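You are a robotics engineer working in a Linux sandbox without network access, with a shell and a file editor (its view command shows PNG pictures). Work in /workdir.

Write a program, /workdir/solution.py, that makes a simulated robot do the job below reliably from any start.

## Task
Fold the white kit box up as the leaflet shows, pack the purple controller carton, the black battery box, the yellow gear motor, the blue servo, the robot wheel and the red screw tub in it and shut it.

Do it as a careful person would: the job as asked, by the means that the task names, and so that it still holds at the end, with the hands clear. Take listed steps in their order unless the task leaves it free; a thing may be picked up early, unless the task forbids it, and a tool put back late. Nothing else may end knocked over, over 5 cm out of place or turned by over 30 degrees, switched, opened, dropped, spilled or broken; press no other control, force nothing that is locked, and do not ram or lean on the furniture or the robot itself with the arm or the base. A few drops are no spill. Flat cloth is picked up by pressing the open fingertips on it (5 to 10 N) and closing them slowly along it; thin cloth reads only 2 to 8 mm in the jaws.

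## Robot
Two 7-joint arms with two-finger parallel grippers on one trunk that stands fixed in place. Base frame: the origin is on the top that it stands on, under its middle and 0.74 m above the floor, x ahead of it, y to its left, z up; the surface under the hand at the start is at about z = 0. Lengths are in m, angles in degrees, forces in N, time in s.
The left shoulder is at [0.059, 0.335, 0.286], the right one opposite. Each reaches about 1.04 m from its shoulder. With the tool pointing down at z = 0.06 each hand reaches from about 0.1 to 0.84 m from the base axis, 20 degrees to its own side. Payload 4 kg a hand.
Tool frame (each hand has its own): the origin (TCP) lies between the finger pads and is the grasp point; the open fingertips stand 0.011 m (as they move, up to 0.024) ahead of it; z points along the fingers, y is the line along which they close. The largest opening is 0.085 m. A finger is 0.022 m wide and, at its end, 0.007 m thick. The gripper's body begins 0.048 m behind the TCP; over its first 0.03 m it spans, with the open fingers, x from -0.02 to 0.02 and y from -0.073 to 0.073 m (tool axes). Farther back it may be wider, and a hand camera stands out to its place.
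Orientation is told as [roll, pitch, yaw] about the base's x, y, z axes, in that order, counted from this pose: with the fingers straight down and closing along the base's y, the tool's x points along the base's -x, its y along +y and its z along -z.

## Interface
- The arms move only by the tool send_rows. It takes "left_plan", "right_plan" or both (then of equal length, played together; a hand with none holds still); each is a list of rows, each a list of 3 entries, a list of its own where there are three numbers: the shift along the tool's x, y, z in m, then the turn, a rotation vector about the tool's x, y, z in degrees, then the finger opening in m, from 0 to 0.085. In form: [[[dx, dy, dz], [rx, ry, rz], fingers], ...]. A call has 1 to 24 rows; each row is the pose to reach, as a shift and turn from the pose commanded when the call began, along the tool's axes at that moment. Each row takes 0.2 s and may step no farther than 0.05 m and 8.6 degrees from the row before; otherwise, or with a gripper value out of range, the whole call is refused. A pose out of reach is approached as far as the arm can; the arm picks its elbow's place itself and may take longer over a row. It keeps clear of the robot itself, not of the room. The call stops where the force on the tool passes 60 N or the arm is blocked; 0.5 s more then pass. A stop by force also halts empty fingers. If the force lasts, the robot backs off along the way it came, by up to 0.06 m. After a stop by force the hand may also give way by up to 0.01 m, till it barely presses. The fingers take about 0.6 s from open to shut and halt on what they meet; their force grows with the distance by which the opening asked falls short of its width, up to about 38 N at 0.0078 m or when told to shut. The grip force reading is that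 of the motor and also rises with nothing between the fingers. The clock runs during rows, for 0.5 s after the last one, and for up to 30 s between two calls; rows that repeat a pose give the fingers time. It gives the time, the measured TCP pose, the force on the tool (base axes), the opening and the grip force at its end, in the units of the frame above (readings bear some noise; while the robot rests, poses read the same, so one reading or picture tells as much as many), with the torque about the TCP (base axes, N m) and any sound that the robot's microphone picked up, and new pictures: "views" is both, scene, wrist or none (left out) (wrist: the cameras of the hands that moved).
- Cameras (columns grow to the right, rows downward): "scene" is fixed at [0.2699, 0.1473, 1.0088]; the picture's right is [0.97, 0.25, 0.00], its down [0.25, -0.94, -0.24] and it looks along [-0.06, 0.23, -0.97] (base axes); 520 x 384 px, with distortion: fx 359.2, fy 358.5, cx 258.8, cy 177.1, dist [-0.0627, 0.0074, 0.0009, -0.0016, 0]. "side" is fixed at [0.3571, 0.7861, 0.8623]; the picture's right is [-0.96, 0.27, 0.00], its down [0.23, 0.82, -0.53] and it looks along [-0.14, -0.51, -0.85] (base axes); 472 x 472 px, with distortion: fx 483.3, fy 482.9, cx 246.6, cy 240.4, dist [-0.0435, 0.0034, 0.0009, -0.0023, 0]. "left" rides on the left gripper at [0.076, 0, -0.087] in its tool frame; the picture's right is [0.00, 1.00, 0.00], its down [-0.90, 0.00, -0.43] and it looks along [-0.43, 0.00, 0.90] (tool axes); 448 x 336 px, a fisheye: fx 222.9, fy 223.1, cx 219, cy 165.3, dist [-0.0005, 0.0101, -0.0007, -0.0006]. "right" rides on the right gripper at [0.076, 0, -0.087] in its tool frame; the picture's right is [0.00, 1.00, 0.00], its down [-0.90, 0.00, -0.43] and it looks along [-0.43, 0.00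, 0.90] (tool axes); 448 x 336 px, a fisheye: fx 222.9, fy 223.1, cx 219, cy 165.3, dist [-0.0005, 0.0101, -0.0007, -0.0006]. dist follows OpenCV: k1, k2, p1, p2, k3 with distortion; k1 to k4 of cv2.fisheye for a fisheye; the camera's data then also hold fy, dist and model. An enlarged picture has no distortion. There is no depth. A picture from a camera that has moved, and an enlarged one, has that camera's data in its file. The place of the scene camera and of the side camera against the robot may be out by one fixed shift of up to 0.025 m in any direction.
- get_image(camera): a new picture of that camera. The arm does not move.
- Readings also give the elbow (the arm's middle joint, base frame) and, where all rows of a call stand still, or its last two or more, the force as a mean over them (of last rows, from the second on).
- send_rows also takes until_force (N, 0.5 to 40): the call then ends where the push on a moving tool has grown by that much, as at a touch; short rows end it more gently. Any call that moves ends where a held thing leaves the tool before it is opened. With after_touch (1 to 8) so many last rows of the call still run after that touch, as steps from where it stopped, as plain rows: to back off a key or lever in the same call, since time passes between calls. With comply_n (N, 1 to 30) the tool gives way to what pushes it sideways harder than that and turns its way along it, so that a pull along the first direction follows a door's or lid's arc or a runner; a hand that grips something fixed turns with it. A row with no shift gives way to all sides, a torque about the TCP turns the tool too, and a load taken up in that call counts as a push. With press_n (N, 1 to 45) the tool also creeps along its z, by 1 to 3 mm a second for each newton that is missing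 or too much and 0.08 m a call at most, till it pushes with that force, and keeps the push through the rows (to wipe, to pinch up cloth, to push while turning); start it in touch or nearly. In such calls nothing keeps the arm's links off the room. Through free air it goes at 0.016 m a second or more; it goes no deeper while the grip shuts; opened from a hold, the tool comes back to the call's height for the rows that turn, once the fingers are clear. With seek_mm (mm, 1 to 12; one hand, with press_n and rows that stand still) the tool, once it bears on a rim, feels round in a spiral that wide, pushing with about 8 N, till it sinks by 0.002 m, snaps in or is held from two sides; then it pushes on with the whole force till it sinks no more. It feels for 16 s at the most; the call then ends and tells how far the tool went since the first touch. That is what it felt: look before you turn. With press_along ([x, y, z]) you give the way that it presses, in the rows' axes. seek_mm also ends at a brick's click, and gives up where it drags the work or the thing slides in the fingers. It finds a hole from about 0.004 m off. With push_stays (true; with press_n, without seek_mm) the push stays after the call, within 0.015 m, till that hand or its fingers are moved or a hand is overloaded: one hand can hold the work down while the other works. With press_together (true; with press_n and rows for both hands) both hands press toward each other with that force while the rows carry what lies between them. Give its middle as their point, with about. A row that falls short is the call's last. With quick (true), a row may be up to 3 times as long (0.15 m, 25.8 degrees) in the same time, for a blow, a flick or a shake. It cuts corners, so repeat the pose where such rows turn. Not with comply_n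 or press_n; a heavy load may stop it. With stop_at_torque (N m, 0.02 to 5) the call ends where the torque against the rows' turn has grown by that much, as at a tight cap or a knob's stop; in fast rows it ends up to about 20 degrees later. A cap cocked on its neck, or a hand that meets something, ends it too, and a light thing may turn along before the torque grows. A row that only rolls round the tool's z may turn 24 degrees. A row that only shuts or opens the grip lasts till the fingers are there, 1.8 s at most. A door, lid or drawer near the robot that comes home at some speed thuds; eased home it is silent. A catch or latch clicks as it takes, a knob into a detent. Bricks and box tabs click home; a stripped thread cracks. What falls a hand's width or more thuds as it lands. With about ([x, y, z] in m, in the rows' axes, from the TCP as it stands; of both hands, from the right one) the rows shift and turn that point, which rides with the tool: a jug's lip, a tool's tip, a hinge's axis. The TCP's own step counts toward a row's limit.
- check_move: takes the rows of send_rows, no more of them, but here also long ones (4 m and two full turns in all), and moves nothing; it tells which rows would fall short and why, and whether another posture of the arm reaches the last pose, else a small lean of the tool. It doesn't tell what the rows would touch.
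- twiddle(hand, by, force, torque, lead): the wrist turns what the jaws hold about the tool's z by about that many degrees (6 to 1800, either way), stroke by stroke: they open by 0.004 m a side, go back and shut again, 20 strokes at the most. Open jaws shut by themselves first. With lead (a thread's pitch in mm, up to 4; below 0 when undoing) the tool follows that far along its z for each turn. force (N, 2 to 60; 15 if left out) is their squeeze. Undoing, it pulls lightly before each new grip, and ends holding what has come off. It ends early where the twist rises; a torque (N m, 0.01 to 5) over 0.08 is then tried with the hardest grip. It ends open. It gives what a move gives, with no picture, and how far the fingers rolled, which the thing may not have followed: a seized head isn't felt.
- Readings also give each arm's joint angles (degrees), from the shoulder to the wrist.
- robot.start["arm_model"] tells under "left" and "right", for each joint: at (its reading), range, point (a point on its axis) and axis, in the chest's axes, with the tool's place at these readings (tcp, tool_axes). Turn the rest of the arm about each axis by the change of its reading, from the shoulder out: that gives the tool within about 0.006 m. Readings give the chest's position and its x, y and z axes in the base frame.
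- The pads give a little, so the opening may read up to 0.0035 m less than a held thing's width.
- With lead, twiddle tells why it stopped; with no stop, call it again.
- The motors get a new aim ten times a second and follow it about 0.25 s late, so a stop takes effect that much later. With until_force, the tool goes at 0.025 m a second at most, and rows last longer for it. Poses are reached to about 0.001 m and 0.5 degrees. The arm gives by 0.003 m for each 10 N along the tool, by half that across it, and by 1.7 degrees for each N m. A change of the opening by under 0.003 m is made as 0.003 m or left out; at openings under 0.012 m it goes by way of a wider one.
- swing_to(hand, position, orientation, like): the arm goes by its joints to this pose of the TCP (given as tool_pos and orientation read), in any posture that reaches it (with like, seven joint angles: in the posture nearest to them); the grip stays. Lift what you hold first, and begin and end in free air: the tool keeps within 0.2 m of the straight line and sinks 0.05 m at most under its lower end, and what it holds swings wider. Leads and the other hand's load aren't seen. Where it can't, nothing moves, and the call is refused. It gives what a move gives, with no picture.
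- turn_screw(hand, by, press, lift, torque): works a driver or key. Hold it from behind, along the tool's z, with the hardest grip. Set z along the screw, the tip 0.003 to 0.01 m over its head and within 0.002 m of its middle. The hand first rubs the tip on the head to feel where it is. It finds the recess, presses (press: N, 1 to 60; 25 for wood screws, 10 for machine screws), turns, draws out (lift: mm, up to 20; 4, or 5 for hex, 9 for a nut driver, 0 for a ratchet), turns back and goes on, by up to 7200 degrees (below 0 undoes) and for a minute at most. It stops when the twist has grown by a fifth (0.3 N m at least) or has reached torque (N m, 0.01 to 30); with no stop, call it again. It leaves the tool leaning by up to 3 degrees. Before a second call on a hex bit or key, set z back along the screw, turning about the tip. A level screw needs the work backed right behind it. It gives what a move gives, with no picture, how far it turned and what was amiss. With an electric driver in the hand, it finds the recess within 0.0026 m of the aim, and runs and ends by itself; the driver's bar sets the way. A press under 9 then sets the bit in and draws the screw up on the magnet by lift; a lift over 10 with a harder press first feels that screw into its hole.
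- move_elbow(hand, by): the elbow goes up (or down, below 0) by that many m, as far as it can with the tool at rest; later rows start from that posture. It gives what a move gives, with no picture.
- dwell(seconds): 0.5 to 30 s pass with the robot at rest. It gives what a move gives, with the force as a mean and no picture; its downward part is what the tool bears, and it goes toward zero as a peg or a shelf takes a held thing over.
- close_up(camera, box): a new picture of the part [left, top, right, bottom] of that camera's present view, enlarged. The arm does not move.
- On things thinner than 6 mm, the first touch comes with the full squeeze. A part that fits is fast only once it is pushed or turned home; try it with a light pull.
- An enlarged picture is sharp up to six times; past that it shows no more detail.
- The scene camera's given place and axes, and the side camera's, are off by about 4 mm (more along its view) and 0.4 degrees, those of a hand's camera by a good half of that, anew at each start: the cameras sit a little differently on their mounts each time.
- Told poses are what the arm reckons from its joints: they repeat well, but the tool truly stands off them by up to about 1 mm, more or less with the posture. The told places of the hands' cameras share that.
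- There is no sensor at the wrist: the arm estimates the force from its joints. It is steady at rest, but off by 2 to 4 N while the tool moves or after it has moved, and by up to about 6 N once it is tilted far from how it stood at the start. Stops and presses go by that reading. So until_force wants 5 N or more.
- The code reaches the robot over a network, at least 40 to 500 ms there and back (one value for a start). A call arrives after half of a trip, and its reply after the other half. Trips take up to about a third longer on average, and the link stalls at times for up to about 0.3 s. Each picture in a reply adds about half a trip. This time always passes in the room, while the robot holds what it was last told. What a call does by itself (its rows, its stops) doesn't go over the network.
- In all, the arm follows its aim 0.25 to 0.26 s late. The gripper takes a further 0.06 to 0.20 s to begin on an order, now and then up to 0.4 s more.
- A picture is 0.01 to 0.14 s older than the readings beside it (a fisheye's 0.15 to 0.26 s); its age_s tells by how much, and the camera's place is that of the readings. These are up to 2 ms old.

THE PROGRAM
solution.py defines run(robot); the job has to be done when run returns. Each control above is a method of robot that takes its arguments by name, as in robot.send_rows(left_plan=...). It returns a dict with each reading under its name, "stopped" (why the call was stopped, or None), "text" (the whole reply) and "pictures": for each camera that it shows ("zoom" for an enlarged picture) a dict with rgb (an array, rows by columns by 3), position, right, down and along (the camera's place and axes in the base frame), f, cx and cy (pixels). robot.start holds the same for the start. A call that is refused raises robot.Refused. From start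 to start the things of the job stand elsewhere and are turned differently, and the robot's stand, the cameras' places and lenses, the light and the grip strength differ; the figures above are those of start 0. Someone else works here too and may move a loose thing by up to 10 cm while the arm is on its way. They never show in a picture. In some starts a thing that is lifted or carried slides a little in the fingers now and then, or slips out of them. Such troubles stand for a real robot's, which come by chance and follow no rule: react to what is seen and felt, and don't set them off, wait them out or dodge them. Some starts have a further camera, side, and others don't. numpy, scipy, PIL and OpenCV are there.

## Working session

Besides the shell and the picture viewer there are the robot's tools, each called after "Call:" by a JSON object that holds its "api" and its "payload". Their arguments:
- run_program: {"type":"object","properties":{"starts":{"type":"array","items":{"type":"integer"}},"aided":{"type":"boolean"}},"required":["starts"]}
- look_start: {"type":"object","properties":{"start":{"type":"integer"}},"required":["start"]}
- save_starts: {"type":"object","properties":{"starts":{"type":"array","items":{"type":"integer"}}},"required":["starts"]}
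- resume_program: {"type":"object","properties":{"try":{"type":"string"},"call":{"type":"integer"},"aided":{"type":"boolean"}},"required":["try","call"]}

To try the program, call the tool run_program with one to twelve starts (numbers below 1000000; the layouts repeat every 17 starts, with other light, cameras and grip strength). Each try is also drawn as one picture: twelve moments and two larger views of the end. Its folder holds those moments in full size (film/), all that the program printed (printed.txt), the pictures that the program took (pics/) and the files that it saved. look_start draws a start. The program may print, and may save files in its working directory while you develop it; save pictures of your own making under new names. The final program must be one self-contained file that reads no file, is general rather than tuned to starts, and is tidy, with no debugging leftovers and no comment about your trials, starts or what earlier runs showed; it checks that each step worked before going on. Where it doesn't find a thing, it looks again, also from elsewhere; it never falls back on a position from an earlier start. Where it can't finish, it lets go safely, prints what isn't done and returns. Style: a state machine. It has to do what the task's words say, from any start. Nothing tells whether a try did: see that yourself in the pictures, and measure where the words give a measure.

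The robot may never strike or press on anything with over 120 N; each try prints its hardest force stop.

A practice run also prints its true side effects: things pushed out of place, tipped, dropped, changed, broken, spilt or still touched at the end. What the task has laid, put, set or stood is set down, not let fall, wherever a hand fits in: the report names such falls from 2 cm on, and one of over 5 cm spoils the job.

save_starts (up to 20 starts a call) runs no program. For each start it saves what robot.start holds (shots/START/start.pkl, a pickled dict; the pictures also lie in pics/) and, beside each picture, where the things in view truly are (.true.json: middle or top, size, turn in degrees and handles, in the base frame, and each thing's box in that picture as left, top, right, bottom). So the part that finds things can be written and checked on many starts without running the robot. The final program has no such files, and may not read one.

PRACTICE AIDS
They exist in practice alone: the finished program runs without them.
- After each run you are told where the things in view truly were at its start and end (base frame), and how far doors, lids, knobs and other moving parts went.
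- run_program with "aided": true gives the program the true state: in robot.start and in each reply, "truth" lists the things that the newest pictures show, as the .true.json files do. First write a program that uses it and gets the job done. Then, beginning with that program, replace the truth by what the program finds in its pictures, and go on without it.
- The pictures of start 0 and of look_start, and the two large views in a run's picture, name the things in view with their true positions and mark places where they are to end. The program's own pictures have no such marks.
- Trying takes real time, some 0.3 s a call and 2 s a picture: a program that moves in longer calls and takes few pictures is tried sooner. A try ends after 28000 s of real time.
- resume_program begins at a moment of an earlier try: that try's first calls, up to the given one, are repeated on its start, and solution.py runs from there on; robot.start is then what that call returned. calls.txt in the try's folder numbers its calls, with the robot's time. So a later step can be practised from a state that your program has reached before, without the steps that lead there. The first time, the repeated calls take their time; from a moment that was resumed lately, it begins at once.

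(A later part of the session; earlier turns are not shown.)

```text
truly, at the start (base frame, m): white kit box middle [0.275, 0.306, 0.001], turned 146.0 degrees; purple controller carton middle [0.543, 0.549, 0.013], turned -131.0 degrees; white kit box inside top [0.275, 0.305, 0.002], turned 146.0 degrees; black battery box middle [0.484, 0.484, 0.013], turned -134.0 degrees; yellow gear motor middle [0.487, 0.6, 0.014], turned -130.0 degrees; blue servo middle [0.429, 0.533, 0.012], turned -133.0 degrees; robot wheel middle [0.431, 0.651, 0.013], turned -129.0 degrees; red screw tub middle [0.371, 0.586, 0.014], turned -132.0 degrees; box leaflet middle [0.467, 0.069, 0.133], turned -138.0 degrees; goods tray middle [0.457, 0.567, 0.005], turned -132.0 degrees; white kit box inner wall middle [0.365, 0.437, 0.001], turned to -0.0 degrees (shut 90.0, open 0.0); white kit box left lid wing middle [0.259, 0.073, 0.001], turned to 0.0 degrees (shut 90.0, open 0.0); white kit box left back ear middle [0.324, 0.152, 0.001], turned to 0.0 degrees (shut 90.0, open 0.0); white kit box wall top middle [0.349, 0.414, 0.001], turned to -0.0 degrees (shut 90.0, open 0.0); white kit box front wall middle [0.333, 0.39, 0.001], turned to -0.0 degrees (shut 90.0, open 0.0); white kit box left front ear middle [0.438, 0.318, 0.001], turned to -0.0 degrees (shut 90.0, open 0.0)
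truly, at the end (base frame, m): white kit box middle [0.375, 0.351, 0.001], turned 143.0 degrees; white kit box wall top middle [0.419, 0.409, 0.054], turned to 92.0 degrees (shut 90.0, open 0.0); white kit box lid flap middle [0.415, 0.404, 0.033], turned to 88.3 degrees (shut 90.0, open 0.0); white kit box front wall middle [0.42, 0.411, 0.028], turned to 89.5 degrees (shut 90.0, open 0.0); white kit box inner wall middle [0.417, 0.407, 0.028], turned to 87.2 degrees (shut 90.0, open 0.0); white kit box lid middle [0.372, 0.346, 0.055], turned to 91.5 degrees (shut 90.0, open 0.0); goods tray middle [0.457, 0.567, 0.005], turned -132.0 degrees; white kit box right lid wing middle [0.297, 0.407, 0.034], turned to 91.9 degrees (shut 90.0, open 0.0); white kit box right side middle [0.294, 0.411, 0.028], turned to 89.4 degrees (shut 90.0, open 0.0); white kit box back wall middle [0.33, 0.29, 0.028], turned to 87.7 degrees (shut 90.0, open 0.0); white kit box left side middle [0.456, 0.291, 0.028], turned to 90.0 degrees (shut 90.0, open 0.0); box leaflet middle [0.467, 0.069, 0.133], turned -138.0 degrees; yellow polishing cloth middle [0.695, 0.379, 0.018], its own corners [[0.733, 0.313, 0.001], [0.803, 0.362, 0.007], [0.62, 0.423, 0.001], [0.6, 0.297, 0.001]], 29% lying open
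truly, parts that move: white kit box inner wall turns from 90 (shut) to 0 (open) degrees: -0 at the start, -0 to 117.1 on the way, 87.2 at the end; white kit box left lid wing turns from 90 (shut) to 0 (open) degrees: 0 at the start, 0 to 172 on the way, 92.2 at the end; white kit box left back ear turns from 90 (shut) to 0 (open) degrees: 0 at the start, -73.2 to 172 on the way, 90.1 at the end; white kit box wall top turns from 90 (shut) to 0 (open) degrees: -0 at the start, -0.1 to 93.6 on the way, 92 at the end; white kit box front wall turns from 90 (shut) to 0 (open) degrees: -0 at the start, -0 to 90.1 on the way, 89.5 at the end; white kit box left front ear turns from 90 (shut) to 0 (open) degrees: -0 at the start, -71.7 to 172 on the way, 89.6 at the end; white kit box back wall turns from 90 (shut) to 0 (open) degrees: -0 at the start, -0.4 to 90.5 on the way, 87.7 at the end; white kit box left side turns from 90 (shut) to 0 (open) degrees: 0 at the start, 0 to 163.9 on the way, 90 at the end
The box is folded, packed and shut.

start 194: the program ran to its end; ended at 697 s after 372 calls; force stops 3, the hardest at 67 N; side effects: none; picture: runs/074_start194/film.png
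truly, at the start (base frame, m): white kit box middle [0.288, 0.365, 0.001], turned 143.0 degrees; purple controller carton middle [0.616, 0.633, 0.013], turned -127.0 degrees; white kit box inside top [0.288, 0.365, 0.002], turned 143.0 degrees; black battery box middle [0.562, 0.563, 0.013], turned -130.0 degrees; yellow gear motor middle [0.555, 0.679, 0.014], turned -126.0 degrees; blue servo middle [0.503, 0.608, 0.012], turned -129.0 degrees; robot wheel middle [0.495, 0.726, 0.013], turned -125.0 degrees; red screw tub middle [0.441, 0.656, 0.014], turned -128.0 degrees; white kit box inner wall middle [0.384, 0.492, 0.001], turned to -0.0 degrees (shut 90.0, open 0.0); white kit box wall top middle [0.367, 0.469, 0.001], turned to -0.0 degrees (shut 90.0, open 0.0); box leaflet middle [0.524, 0.168, 0.133], turned -137.0 degrees; white kit box front wall middle [0.35, 0.446, 0.001], turned to -0.0 degrees (shut 90.0, open 0.0); white kit box left front ear middle [0.451, 0.369, 0.001], turned to -0.0 degrees (shut 90.0, open 0.0); white kit box left lid wing middle [0.26, 0.133, 0.001], turned to 0.0 degrees (shut 90.0, open 0.0); white kit box left back ear middle [0.329, 0.208, 0.001], turned to 0.0 degrees (shut 90.0, open 0.0); white kit box right front ear middle [0.248, 0.523, 0.001], turned to -0.0 degrees (shut 90.0, open 0.0)
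truly, at the end (base frame, m): white kit box middle [0.401, 0.363, 0.001], turned 125.0 degrees; purple controller carton middle [0.616, 0.633, 0.013], turned -127.0 degrees; white kit box inside top [0.4, 0.363, 0.002], turned 125.0 degrees; black battery box middle [0.562, 0.563, 0.013], turned -130.0 degrees; yellow gear motor middle [0.555, 0.679, 0.014], turned -126.0 degrees; blue servo middle [0.503, 0.608, 0.012], turned -129.0 degrees; robot wheel middle [0.495, 0.726, 0.013], turned -125.0 degrees; red screw tub middle [0.441, 0.656, 0.014], turned -128.0 degrees; white kit box inner wall middle [0.488, 0.423, 0.07], turned to 56.0 degrees (shut 90.0, open 0.0); white kit box right front ear middle [0.418, 0.463, 0.029], turned to 93.1 degrees (shut 90.0, open 0.0); white kit box left back ear middle [0.386, 0.261, 0.03], turned to 92.9 degrees (shut 90.0, open 0.0); white kit box right side middle [0.343, 0.447, 0.028], turned to 87.4 degrees (shut 90.0, open 0.0); white kit box wall top middle [0.493, 0.426, 0.043], turned to 0.7 degrees (shut 90.0, open 0.0); white kit box left side middle [0.46, 0.278, 0.027], turned to 84.1 degrees (shut 90.0, open 0.0); white kit box front wall middle [0.477, 0.416, 0.021], turned to 49.2 degrees (shut 90.0, open 0.0); white kit box back wall middle [0.318, 0.306, 0.001], turned to -0.0 degrees (shut 90.0, open 0.0)
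truly, parts that move: white kit box inner wall turns from 90 (shut) to 0 (open) degrees: -0 at the start, -0.1 to 101.2 on the way, 56 at the end; white kit box wall top turns from 90 (shut) to 0 (open) degrees: -0 at the start, -22.5 to 25.6 on the way, 0.7 at the end; white kit box front wall turns from 90 (shut) to 0 (open) degrees: -0 at the start, -0.1 to 90.7 on the way, 49.2 at the end; white kit box left front ear turns from 90 (shut) to 0 (open) degrees: -0 at the start, -54 to 172 on the way, 99.3 at the end; white kit box left lid wing turns from 90 (shut) to 0 (open) degrees: 0 at the start, 0 to 0.1 on the way, 0.1 at the end; white kit box left back ear turns from 90 (shut) to 0 (open) degrees: 0 at the start, -54 to 172 on the way, 92.9 at the end; white kit box right front ear turns from 90 (shut) to 0 (open) degrees: -0 at the start, -75.6 to 172 on the way, 93.1 at the end; white kit box back wall turns from 90 (shut) to 0 (open) degrees: -0 at the start, -0.2 to 0.6 on the way, -0 at the end
inner wall: stopped in row 10 (left hand): the force on the tool passed its limit at 67 N (the readings are from after the stop); the commanded pose is now the measured one
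inner wall: the inner wall has not gone down between the jaws
inner wall: stopped in row 10 (left hand): the force on the tool passed its limit at 66 N (the readings are from after the stop); the commanded pose is now the measured one
inner wall: the inner wall has not gone down between the jaws
inner wall: stopped in row 10 (left hand): the force on the tool passed its limit at 65 N (the readings are from after the stop); the commanded pose is now the measured one
Not done: inner wall, left wing, right wing, tuck flap, back wall, purple controller carton, black battery box, yellow gear motor, blue servo, robot wheel, red screw tub, lid

start 195: the program ran to its end; ended at 1196 s after 558 calls; force stops 0; side effects: none; picture: runs/074_start195/film.png
truly, at the start (base frame, m): white kit box middle [0.221, 0.224, 0.001], turned 140.0 degrees; purple controller carton middle [0.465, 0.456, 0.013], turned -147.0 degrees; white kit box inside top [0.22, 0.223, 0.002], turned 140.0 degrees; black battery box middle [0.39, 0.41, 0.013], turned -150.0 degrees; yellow gear motor middle [0.425, 0.521, 0.014], turned -146.0 degrees; blue servo middle [0.352, 0.473, 0.012], turned -149.0 degrees; robot wheel middle [0.386, 0.585, 0.013], turned -145.0 degrees; red screw tub middle [0.311, 0.539, 0.014], turned -148.0 degrees; box leaflet middle [0.375, -0.018, 0.133], turned -135.0 degrees; white kit box left side middle [0.318, 0.141, 0.001], turned to 0.0 degrees (shut 90.0, open 0.0); white kit box left back ear middle [0.253, 0.065, 0.001], turned to 0.0 degrees (shut 90.0, open 0.0); white kit box left front ear middle [0.384, 0.219, 0.001], turned to -0.0 degrees (shut 90.0, open 0.0); goods tray middle [0.388, 0.498, 0.005], turned -148.0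 degrees; white kit box left lid wing middle [0.18, -0.007, 0.001], turned to 0.0 degrees (shut 90.0, open 0.0); white kit box back wall middle [0.155, 0.146, 0.001], turned to -0.0 degrees (shut 90.0, open 0.0); white kit box front wall middle [0.286, 0.301, 0.001], turned to -0.0 degrees (shut 90.0, open 0.0)
truly, at the end (base frame, m): white kit box wall top middle [0.074, 0.148, 0.054], turned to 92.3 degrees (shut 90.0, open 0.0); white kit box lid flap middle [0.068, 0.15, 0.034], turned to 88.5 degrees (shut 90.0, open 0.0); white kit box front wall middle [0.077, 0.148, 0.028], turned to 89.5 degrees (shut 90.0, open 0.0); white kit box inner wall middle [0.072, 0.149, 0.028], turned to 87.0 degrees (shut 90.0, open 0.0); white kit box lid middle [-0.001, 0.169, 0.055], turned to 91.3 degrees (shut 90.0, open 0.0); white kit box left lid wing middle [-0.023, 0.075, 0.035], turned to 92.1 degrees (shut 90.0, open 0.0); white kit box right lid wing middle [0.029, 0.261, 0.035], turned to 92.3 degrees (shut 90.0, open 0.0); white kit box back wall middle [-0.068, 0.188, 0.028], turned to 87.8 degrees (shut 90.0, open 0.0); white kit box left side middle [-0.023, 0.07, 0.028], turned to 89.9 degrees (shut 90.0, open 0.0); white kit box right side middle [0.032, 0.265, 0.028], turned to 89.5 degrees (shut 90.0, open 0.0); box leaflet middle [0.375, -0.018, 0.133], turned -135.0 degrees
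truly, parts that move: white kit box left side turns from 90 (shut) to 0 (open) degrees: 0 at the start, 0 to 164.6 on the way, 89.9 at the end; white kit box left back ear turns from 90 (shut) to 0 (open) degrees: 0 at the start, -80.6 to 172 on the way, 91.6 at the end; white kit box left front ear turns from 90 (shut) to 0 (open) degrees: -0 at the start, -74.1 to 172 on the way, 89.6 at the end; white kit box left lid wing turns from 90 (shut) to 0 (open) degrees: 0 at the start, 0 to 172 on the way, 92.1 at the end; white kit box back wall turns from 90 (shut) to 0 (open) degrees: -0 at the start, -11.8 to 90.6 on the way, 87.8 at the end; white kit box front wall turns from 90 (shut) to 0 (open) degrees: -0 at the start, -0 to 90.2 on the way, 89.5 at the end; white kit box inner wall turns from 90 (shut) to 0 (open) degrees: -0 at the start, -0 to 105.1 on the way, 87 at the end; white kit box wall top turns from 90 (shut) to 0 (open) degrees: -0 at the start, -0.1 to 93.7 on the way, 92.3 at the end
The box is folded, packed and shut.
```

```bash
cd /workdir && cp -r src src_bak_074 && ls runs/074_start194 && ls runs/074_start194/pics | wc -l && sed -n '150,372p' runs/074_start194/calls.txt | cut -c1-150 | head -130
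```

```text
calls.txt
film
film.png
pics
printed.txt
solution.py
338
150 271.7 s send_rows
151 274.2 s send_rows
152 274.3 s get_image
153 274.4 s get_image
154 274.5 s get_image
155 274.6 s get_image
156 277.6 s swing_to
157 279.1 s swing_to
158 280.4 s send_rows
159 280.4 s get_image
160 280.6 s get_image
161 280.7 s get_image
162 283.0 s send_rows
163 283.1 s get_image
164 289.1 s send_rows
165 294.4 s send_rows
166 302.5 s send_rows
167 305.2 s send_rows
168 307.5 s send_rows
169 307.6 s get_image
170 307.7 s get_image
171 307.8 s get_image
172 307.9 s get_image
173 321.1 s swing_to
174 322.1 s swing_to
175 323.4 s send_rows
176 323.5 s get_image
177 323.6 s get_image
178 327.7 s send_rows
179 330.7 s send_rows
180 332.4 s send_rows
181 334.2 s send_rows
182 334.2 s get_image
183 334.4 s get_image
184 338.6 s swing_to
185 343.2 s swing_to
186 344.4 s send_rows
187 344.5 s get_image
188 344.6 s get_image
189 344.7 s get_image
190 347.1 s send_rows
191 347.1 s get_image
192 352.6 s send_rows
193 358.0 s send_rows
194 361.4 s send_rows
195 364.0 s send_rows
196 366.4 s send_rows
197 366.4 s get_image
198 366.5 s get_image
199 366.6 s get_image
200 366.8 s get_image
201 371.5 s swing_to
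202 374.2 s swing_to
203 378.5 s swing_to
204 379.8 s send_rows
205 379.8 s get_image
206 379.9 s get_image
207 380.1 s get_image
208 382.0 s send_rows
209 382.1 s get_image
210 387.5 s send_rows
211 392.9 s send_rows
212 397.9 s send_rows
213 399.6 s send_rows
214 399.7 s get_image
215 399.8 s get_image
216 399.9 s get_image
217 400.0 s get_image
218 417.7 s swing_to
219 419.0 s send_rows
220 419.0 s get_image
221 419.1 s get_image
222 423.4 s send_rows
223 425.6 s send_rows
224 427.5 s send_rows
225 427.6 s get_image
226 427.7 s get_image
227 433.7 s swing_to
228 435.6 s swing_to
229 436.9 s send_rows
230 436.9 s get_image
231 437.0 s get_image
232 437.1 s get_image
233 439.8 s send_rows
234 439.8 s get_image
235 445.3 s send_rows
236 450.6 s send_rows
237 451.8 s send_rows
238 454.2 s send_rows
239 456.0 s send_rows
240 458.1 s send_rows
241 459.3 s send_rows
242 462.0 s send_rows
243 462.1 s get_image
244 462.2 s get_image
245 462.3 s get_image
246 462.4 s get_image
247 464.0 s send_rows
248 466.9 s swing_to
249 467.8 s swing_to
250 469.1 s send_rows
251 469.1 s get_image
252 469.3 s get_image
253 469.4 s get_image
254 472.1 s send_rows
255 472.1 s get_image
256 478.2 s send_rows
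257 479.4 s send_rows
258 481.4 s send_rows
259 483.4 s send_rows
260 485.4 s send_rows
261 488.6 s send_rows
262 488.7 s get_image
263 488.8 s get_image
264 488.9 s get_image
265 489.0 s get_image
266 490.5 s send_rows
267 501.6 s swing_to
268 502.8 s send_rows
269 502.9 s get_image
270 503.0 s get_image
271 507.5 s send_rows
272 508.5 s send_rows
273 510.3 s send_rows
274 510.4 s get_image
275 510.5 s get_image
276 513.3 s swing_to
277 515.0 s swing_to
278 518.0 s swing_to
279 519.4 s send_rows
```

View /workdir/runs/074_start194/film.png

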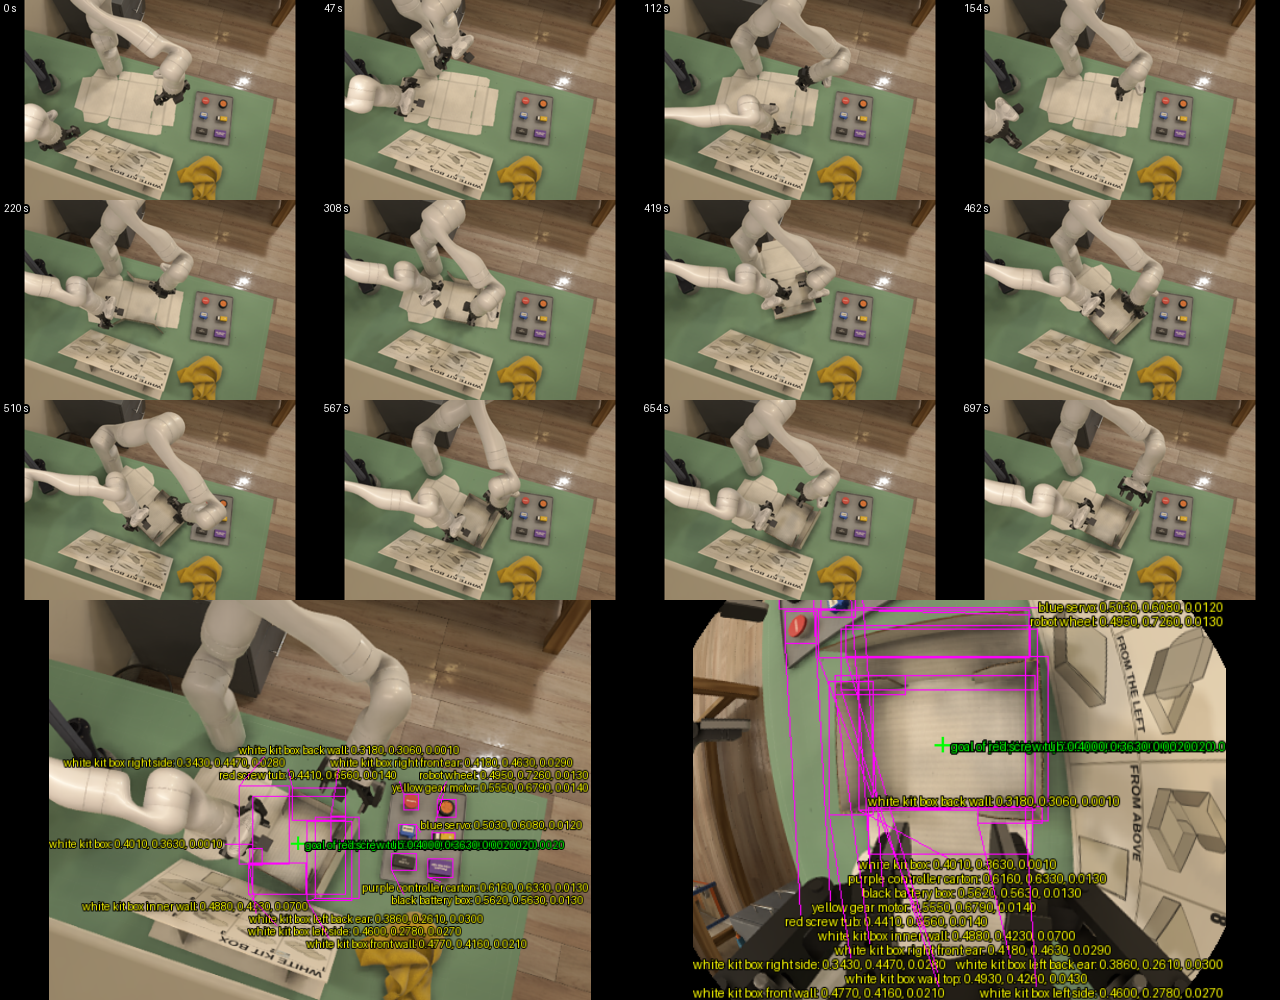

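```bash
cd /workdir && grep -n "^def \|^class " src/30_strokes.py && sed -n '/^def peel/,/^def seating_holds/p' src/30_strokes.py
```

```text
11:def tool_axes(along, x_axis):
18:def corner_drop(axes):
23:def lean_price(degrees, free=45.0):
27:def leaning_tools(leans, bearings=8, rolls=4):
36:def pressing_rows(touch, axes, force):
41:def flat_press(x, y, axes):
45:def wall_press(x, axes):
51:def holds(spots, obstacles):
57:def swept_blocks(folds, changes):
66:def edge_strokes(hinge, way, spots):
76:def peel_way(length, pivot):
84:def flatten_strokes(name, folds):
100:def curl_strokes(folds):
112:def ear_strokes(side, end, folds):
139:def lock_strokes(folds):
169:def seating_holds(obstacles):
188:def wall_grips(folds):
202:def on_lid(back_wall, lid, along, above=0.0):
208:def raise_strokes(folds):
230:def wall_holds(folds):
241:def shut_strokes(folds):
279:def tuck_strokes():
300:def viewpoints(target, distance, width, earlier, blockers):
328:def item_strokes(leans, turns, rows, price=0.0):
339:def pick_strokes(kind, leans, by_its_ends):
348:def slot_of(kind):
352:def place_strokes(kind, leans, slot):
358:def stowing_strokes(kind, leans, folds):
def peel_way(length, pivot):
    """Bear on a flat panel's edge, take it up along its arc and let it spring back."""
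    clear, radius = pivot + length + 0.009, length - EDGE_BITE
    arc = [(pivot + out, up, 0.007) for out, up in (polar(radius, angle) for angle in (8, 16, 30, 45, 60))]
    return [(clear, HOVER, FAST), (clear, 0.01, FAST), (clear, -0.002, SLOW), (pivot + radius, -0.0015, SLOW),
            *arc, (clear, arc[-1][1] - 0.006, EASY), (clear, 0.01, FAST)]


def flatten_strokes(name, folds):
    """Take a flat panel up and lay it over, so that it springs back to nearly upright."""
    panel, furthest = PANELS[name], FURTHEST[name.split()[-1]]
    way, radius = peel_way(panel.length, 0), panel.length - 0.014
    way.append((panel.length - 0.002, 0.003, EASY))
    for angle in np.linspace(30, furthest, 9):
        out, up = polar(radius, angle)
        way.append((out, up + 2 * CARD * max(angle - 90, 0) / 90, 0.007))
    way += way[-1:] * 4 + [(way[-1][0], 0.06, EASY), (way[-1][0], HOVER, FAST)]
    reach = {"wing": 0.02, "side": 0.03, "flap": 0.055}[name.split()[-1]]
    spots = [(along, 0.05 * abs(along)) for along in np.linspace(-reach, reach, 5)]
    moving = [other for other in PANELS if carried_by(other, [name])]
    flat = {**folds, **{other: 172 if other == name else -85 for other in moving}}
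    return edge_strokes(panel.hinge, way, spots).avoiding(standing_blocks(Frame(), flat, but=[name]))


def curl_strokes(folds):
    """Take the inner wall up and push it on till the front wall stands and the inner wall lies over the box."""
    wall, inner = PANELS["front wall"], PANELS["inner wall"]
    way = peel_way(inner.length + 0.002, wall.length + 0.0028)
    way += [(0.11, 0.002, EASY), (0.105, 0.007, SLOW), (0.098, 0.02, SLOW), (0.085, 0.028, SLOW), (0.07, 0.033, SLOW),
            (0.05, 0.045, SLOW), (0.025, 0.062, SLOW), (-0.007, 0.068, SLOW), (-0.028, 0.06, SLOW),
            (-0.02, 0.125, EASY)]
    spots = [(along, 0.05 * abs(along)) for along in (0, -0.022, 0.022)]
    moving = [other for other in PANELS if carried_by(other, ["front wall"])]
    return edge_strokes(wall.hinge, way, spots).avoiding(standing_blocks(Frame(), folds, but=moving))


def ear_strokes(side, end, folds):
    """The outer finger takes an ear round its crease, the inner one takes over and shuts it against the side.

    The push is low and rising, or the ear's tip would dig into the card under it. The way is that of the inner
    finger's pad, from the side's corner: outward, ahead, up, the opening and the pace."""
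    out, ahead = (-X if side == "left" else X), (-Y if end == "front" else Y)
    corner = out * (HALF_X - CARD / 2) + ahead * 0.0722
    way, parts = in_parts(
        fold=[(-0.012, 0.024, HOVER, 0.067, FAST), (-0.012, 0.024, 0.016, 0.067, 0.025),
              (-0.05, 0.028, 0.017, 0.06, EASY), (-0.072, 0.031, 0.022, 0.06, SLOW),
              (-0.08, 0.022, 0.026, 0.05, SLOW), (-0.078, -0.004, 0.03, 0.04, SLOW),
              (-0.05, -0.004, 0.03, 0.012, 0.008), (-0.042, 0.005, 0.031, 0.012, SLOW),
              (-0.038, 0.005, 0.031, 0.066, EASY), (-0.036, -0.033, 0.028, 0.064, 0.007),
              (-0.024, -0.033, 0.026, 0.03, 0.007), (-0.012, -0.033, 0.026, 0.016, CREEP),
              *[(-0.004, -0.033, 0.026, 0.004, CREEP)] * 2],
        leave=[(-0.045, -0.033, 0.026, 0.044, 0.008), (-0.045, -0.033, HOVER, 0.044, 0.02)])
    strokes = []
    for lean, tilt, facing in itertools.product((0, -12, 15, 28, 40), (0, -10, 10), (1, -1)):
        axes = tool_axes(-Z - ahead * np.tan(np.radians(lean)) - out * np.tan(np.radians(tilt)), facing * ahead)
        back = FINGER_HALF_WIDTH + max(0.0, -0.026 * np.tan(np.radians(lean)))
        rows = [(*(corner + out * (pad + width / 2) + ahead * (lead + back) + Z * up), width, pace)
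                for pad, lead, up, width, pace in way]
        strokes.append(Stroke(rows, axes, lean_price(lean, 60 if lean > 0 else 25) + lean_price(tilt, 18), **parts))
    moving = [name for name in PANELS if name in (f"{side} side", f"{side} {end} ear")]
    return Options(strokes).avoiding(standing_blocks(Frame(), folds, but=moving))


def lock_strokes(folds):
    """One finger rolls the inner wall over the ears, the other keeps the front wall up, and the jaws shut the two.

    An open finger curls up when its back is pushed, so the jaws stay shut till the inner wall is nearly level.
    The way is that of the inner finger's pad: outward, up, the opening, the tool's slant and the pace."""
    if folds.get("wall top", 0) + folds.get("inner wall", 0) < CURLED_OVER:
        straddle = [(0.075, 0.13, 0, 0, FAST), (0.075, 0.068, 0, 0, FAST), (0.03, 0.076, 0, 0, SLOW),
                    (0.003, 0.083, 0, 0, SLOW), (-0.018, 0.076, 0, 0, SLOW), (-0.028, 0.064, 0, 0, SLOW),
                    (-0.028, 0.063, 0.062, 0, SLOW), (-0.032, 0.045, 0.062, 0, SLOW), (-0.032, 0.045, 0.047, 0, CREEP)]
    else:
        straddle = [(-0.024, 0.14, 0.084, 26, FAST), (-0.024, 0.07, 0.084, 26, EASY), (-0.072, 0.082, 0.084, 26, SLOW),
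                    (-0.039, 0.066, 0.047, 26, SLOW)]
    way, parts = in_parts(
        straddle=straddle,
        tuck=[(-0.034, 0.044, 0.038, 0, SLOW), (-0.031, 0.023, 0.035, 0, SLOW), (-0.022, 0.013, 0.026, 0, SLOW),
              (-0.015, 0.009, 0.018, 0, CREEP)],
        squeeze=[(-0.002, 0.009, 0, 0, SLOW)] * 4, ease=[(-0.0045, 0.009, 0.005, 0, FAST)],
        release=[(-0.0125, 0.009, 0.02, 0, SLOW)] * 2, leave=[(-0.0125, HOVER, 0.02, 0, 0.02)])
    strokes = []
    for along, lean, facing in itertools.product((0, -0.03, 0.03, -0.06, 0.06), LEANS, (1, -1)):
        upright = turn(X, lean) @ tool_axes(-Z, facing * Y)
        rows = [(*(vec(pad, along, up + corner_drop(upright)) + turn(Y, slant) @ X * width / 2), width, pace)
                for pad, up, width, slant, pace in way]
        axes = [turn(Y, slant) @ upright for *_, slant, _ in way]
        stroke = Stroke(rows, axes, lean_price(lean, 55) + 0.03 * abs(along), **parts)
        strokes.append(stroke.placed(PANELS["front wall"].hinge))
    moving = [other for other in PANELS if carried_by(other, ["front wall"]) or "front ear" in other]
    return Options(strokes).avoiding(standing_blocks(Frame(), folds, but=moving))


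def seating_holds(obstacles):
```

```bash
cd /workdir && cat pic.py; cat m1.py; cat ld.py; cat mk.sh; cat RR.sh; cat R.sh; ls runs/074_start194/pics | sed -n '150,260p' | grep png | tr '\n' ' '
```

```text
# pic.py out-cols run:call[:cam] ... : picture taken at a get_image call (or the next one after it)
import sys,glob,re,cv2,lib,os
def pics_of(run):
    calls=[l.split() for l in open(f'runs/{run}/calls.txt')]; ids=[int(c[0]) for c in calls if c[3]=='get_image']
    fs=sorted(f for f in glob.glob(f'runs/{run}/pics/*.png') if not os.path.basename(f).startswith('000'))
    return list(zip(ids,fs))
if __name__=='__main__':
    ims=[]
    for a in sys.argv[2:]:
        run,call,*cam=a.split(':'); run=os.path.basename(glob.glob(f'runs/{int(run.split("_")[0]):03d}_start{run.split("_")[1]}')[0])
        c,f=[(c,f) for c,f in pics_of(run) if c>=int(call) and (cam[0] in f if cam else 'left' in f or 'right' in f)][0]
        im=cv2.imread(f); sc=float(os.environ.get('SC',1)); im=cv2.resize(im,None,fx=sc,fy=sc,interpolation=cv2.INTER_AREA)
        ims.append(cv2.putText(im,'%s:%d'%(run[9:],c),(4,16),0,0.55,(0,255,255),1))
    cv2.imwrite('v/a.png',lib.grid(ims,int(sys.argv[1])))
# m1.py run c0 c1 : tips (box frame) and forces after each move
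import sys
from ld import *
from mv import moves
run,c0,c1=sys.argv[1],int(sys.argv[2]),int(sys.argv[3])
snaps=sorted(int(f.split('_')[-1][:-2]) for f in glob.glob(f'runs/{run}/snap_*.z'))
j=offline(run,max(s for s in snaps if s<=c0)); b=j.box
print('box',b.origin,b.yaw,'table dist of corners',j.eyes.table.distance(rim_points(b,j.folds)*(1,1,0)).max())
for n,k,kw,r in moves(run):
    if c0<=n<=c1:
        j.hands.reading.update(r); s=''
        for h in HANDS:
            q=j.hands.pose(h); tip=b.local(q.position+tip_ahead(q.width)*q.axes[:,2])
            s+=' %s%s w%.1f F%s'%(h[0],(tip*1000).round().astype(int),q.width*1000,(j.hands.force(h)@b.axes).round().astype(int))
        gap=gap_between(j.hands.spheres('left'),j.hands.spheres('right'),ARM_RADII)[0]
        room=[round(1000*clearance(j.planner.room,j.hands.spheres(h)[:,len(HAND_RADII):],LIMB_RADII)[0]) for h in HANDS]
        print(n,k[:4],[x[0] for x in kw if 'plan' in x] or kw['hand'][0],len(kw.get('left_plan',kw.get('right_plan',[]))),s,'gap%d'%(gap*1000),room,(r.get('stopped') or '')[:40],r.get('heard',''))
import glob,sys,time
for f in sorted(glob.glob('/workdir/src/[12345]*.py'))+['/workdir/devroom.py']: exec(compile(open(f).read(),f,'exec'))
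_print=print; exec(open('/workdir/dev.py').read()); print=log=_print
import lib,pickle
class NoRobot:
    start={}; Refused=KeyError
def offline(run,call):
    return restore(Spy(NoRobot()),load_snap(open(f'/workdir/runs/{run}/snap_{call}.z','rb').read()))
def plot(j,boxes=(),title='',arms=True,things=None,table=None):
    g=MAP_GRID+Z*0.003; im=np.full(g.shape,255,np.uint8); im[(table or j.eyes.table).distance(g)<0]=(170,210,170)
    for n,o in list((things or j.planner.things).items())+[('s',s) for s in STAND]: im[o.distance(g)<0]={'heaps':(0,0,255),'tray':(90,90,90),'s':(0,0,0)}.get(n,(200,150,100))
    px=lambda p:np.int32((np.asarray(p)[...,:2]-MAP_TICKS[0])/MAP_STEP+.5)
    for k,(b,f) in enumerate(boxes or [(j.box,j.folds)]):
        fr=panel_frames(b,f)
        for n,p in PANELS.items(): cv2.polylines(im,[px(fr[n](p.outline))],True,[(120,0,120),(0,120,200),(0,140,0),(200,0,0)][k%4],1)
    if arms:
        for h in HANDS:
            s=j.hands.spheres(h)[0]; pts=px(np.array([j.planner.arms[h].shoulder,s[len(HAND_RADII)+5],s[16],s[0]])); cv2.polylines(im,[pts],False,(0,0,160),2)
    im=im[::-1][70:430,90:450].copy(); cv2.putText(im,title,(3,14),0,0.5,(0,0,0),1); return im
#!/bin/bash
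cd /workdir; cat src/[1-5]*.py dev.py "$@" > solution.py; python3 -c "import ast;ast.parse(open('solution.py').read())"
#!/bin/bash
# ./RR.sh "55_34:222 55_42:206" [eN.py] : build solution.py that resumes from whichever of these snapshots fits
cd /workdir; L=$1; shift
cat src/[1-5]*.py dev.py "$@" > solution.py; echo "SNAP=[" >> solution.py
for a in $L; do r=${a%%:*}; c=${a##*:}; d=runs/$(printf %03d $((10#${r%%_*})))_start${r##*_}; echo "'$(base64 -w0 $d/snap_$c.z)'," >> solution.py; echo $d $c; done
echo "]" >> solution.py
python3 -c "import ast;ast.parse(open('solution.py').read())"
#!/bin/bash
# ./R.sh 042_start3 187 [eN.py] : build solution.py that resumes from a snapshot
cd /workdir; d=runs/$1; c=$2; shift 2
cat src/[1-5]*.py dev.py "$@" > solution.py; echo "SNAP='$(base64 -w0 $d/snap_$c.z)'" >> solution.py
python3 -c "import ast;ast.parse(open('solution.py').read())"; sed -n "${c}p" $d/calls.txt
161_right.png 162_scene.png 164_left.png 171_left.png 172_right.png 173_scene.png 174_side.png 178_left.png 179_right.png 180_scene.png 182_left.png 189_left.png 190_right.png 191_scene.png 192_side.png 196_left.png 197_scene.png 202_left.png 203_scene.png 207_left.png 208_right.png 209_scene.png 211_left.png 218_left.png 219_right.png 220_scene.png 221_side.png 226_right.png 227_left.png 228_scene.png 230_right.png 235_left.png 236_right.png 237_scene.png 238_side.png 241_left.png 242_scene.png 246_left.png 247_scene.png 251_left.png 252_right.png 253_scene.png 255_left.png 265_left.png 266_right.png 267_scene.png 268_side.png 273_left.png 274_right.png 275_scene.png 277_left.png 284_left.png 285_right.png 286_scene.png 287_side.png 291_right.png 
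```

```bash
cd /workdir && cat mv.py; sed -n '279,372p' runs/074_start194/calls.txt | awk '{printf "%s:%s ", $1, substr($4,1,4)}'; echo; python3 pic.py 3 74_194:205:left 74_194:214:left 74_194:214:right 74_194:214:side 74_194:230:left 74_194:230:right 74_194:243:left 74_194:243:right 74_194:243:side
```

```text
import pickle,sys
def moves(run):
    out=[]
    with open('runs/%s/moves.pkl'%run,'rb') as f:
        while True:
            try: out.append(pickle.load(f))
            except EOFError: return out
279:send 280:get_ 281:get_ 282:get_ 283:send 284:get_ 285:send 286:send 287:send 288:send 289:send 290:send 291:send 292:send 293:get_ 294:get_ 295:get_ 296:get_ 297:send 298:swin 299:send 300:get_ 301:get_ 302:send 303:send 304:send 305:get_ 306:get_ 307:swin 308:send 309:get_ 310:get_ 311:send 312:send 313:send 314:get_ 315:get_ 316:swin 317:swin 318:swin 319:swin 320:swin 321:send 322:get_ 323:get_ 324:get_ 325:send 326:get_ 327:send 328:send 329:send 330:send 331:send 332:send 333:get_ 334:get_ 335:get_ 336:get_ 337:send 338:swin 339:swin 340:send 341:get_ 342:get_ 343:send 344:send 345:send 346:get_ 347:get_ 348:swin 349:swin 350:swin 351:send 352:get_ 353:get_ 354:get_ 355:send 356:get_ 357:send 358:send 359:send 360:send 361:send 362:send 363:send 364:send 365:get_ 366:get_ 367:get_ 368:get_ 369:send 370:send 371:send 372:send 
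```

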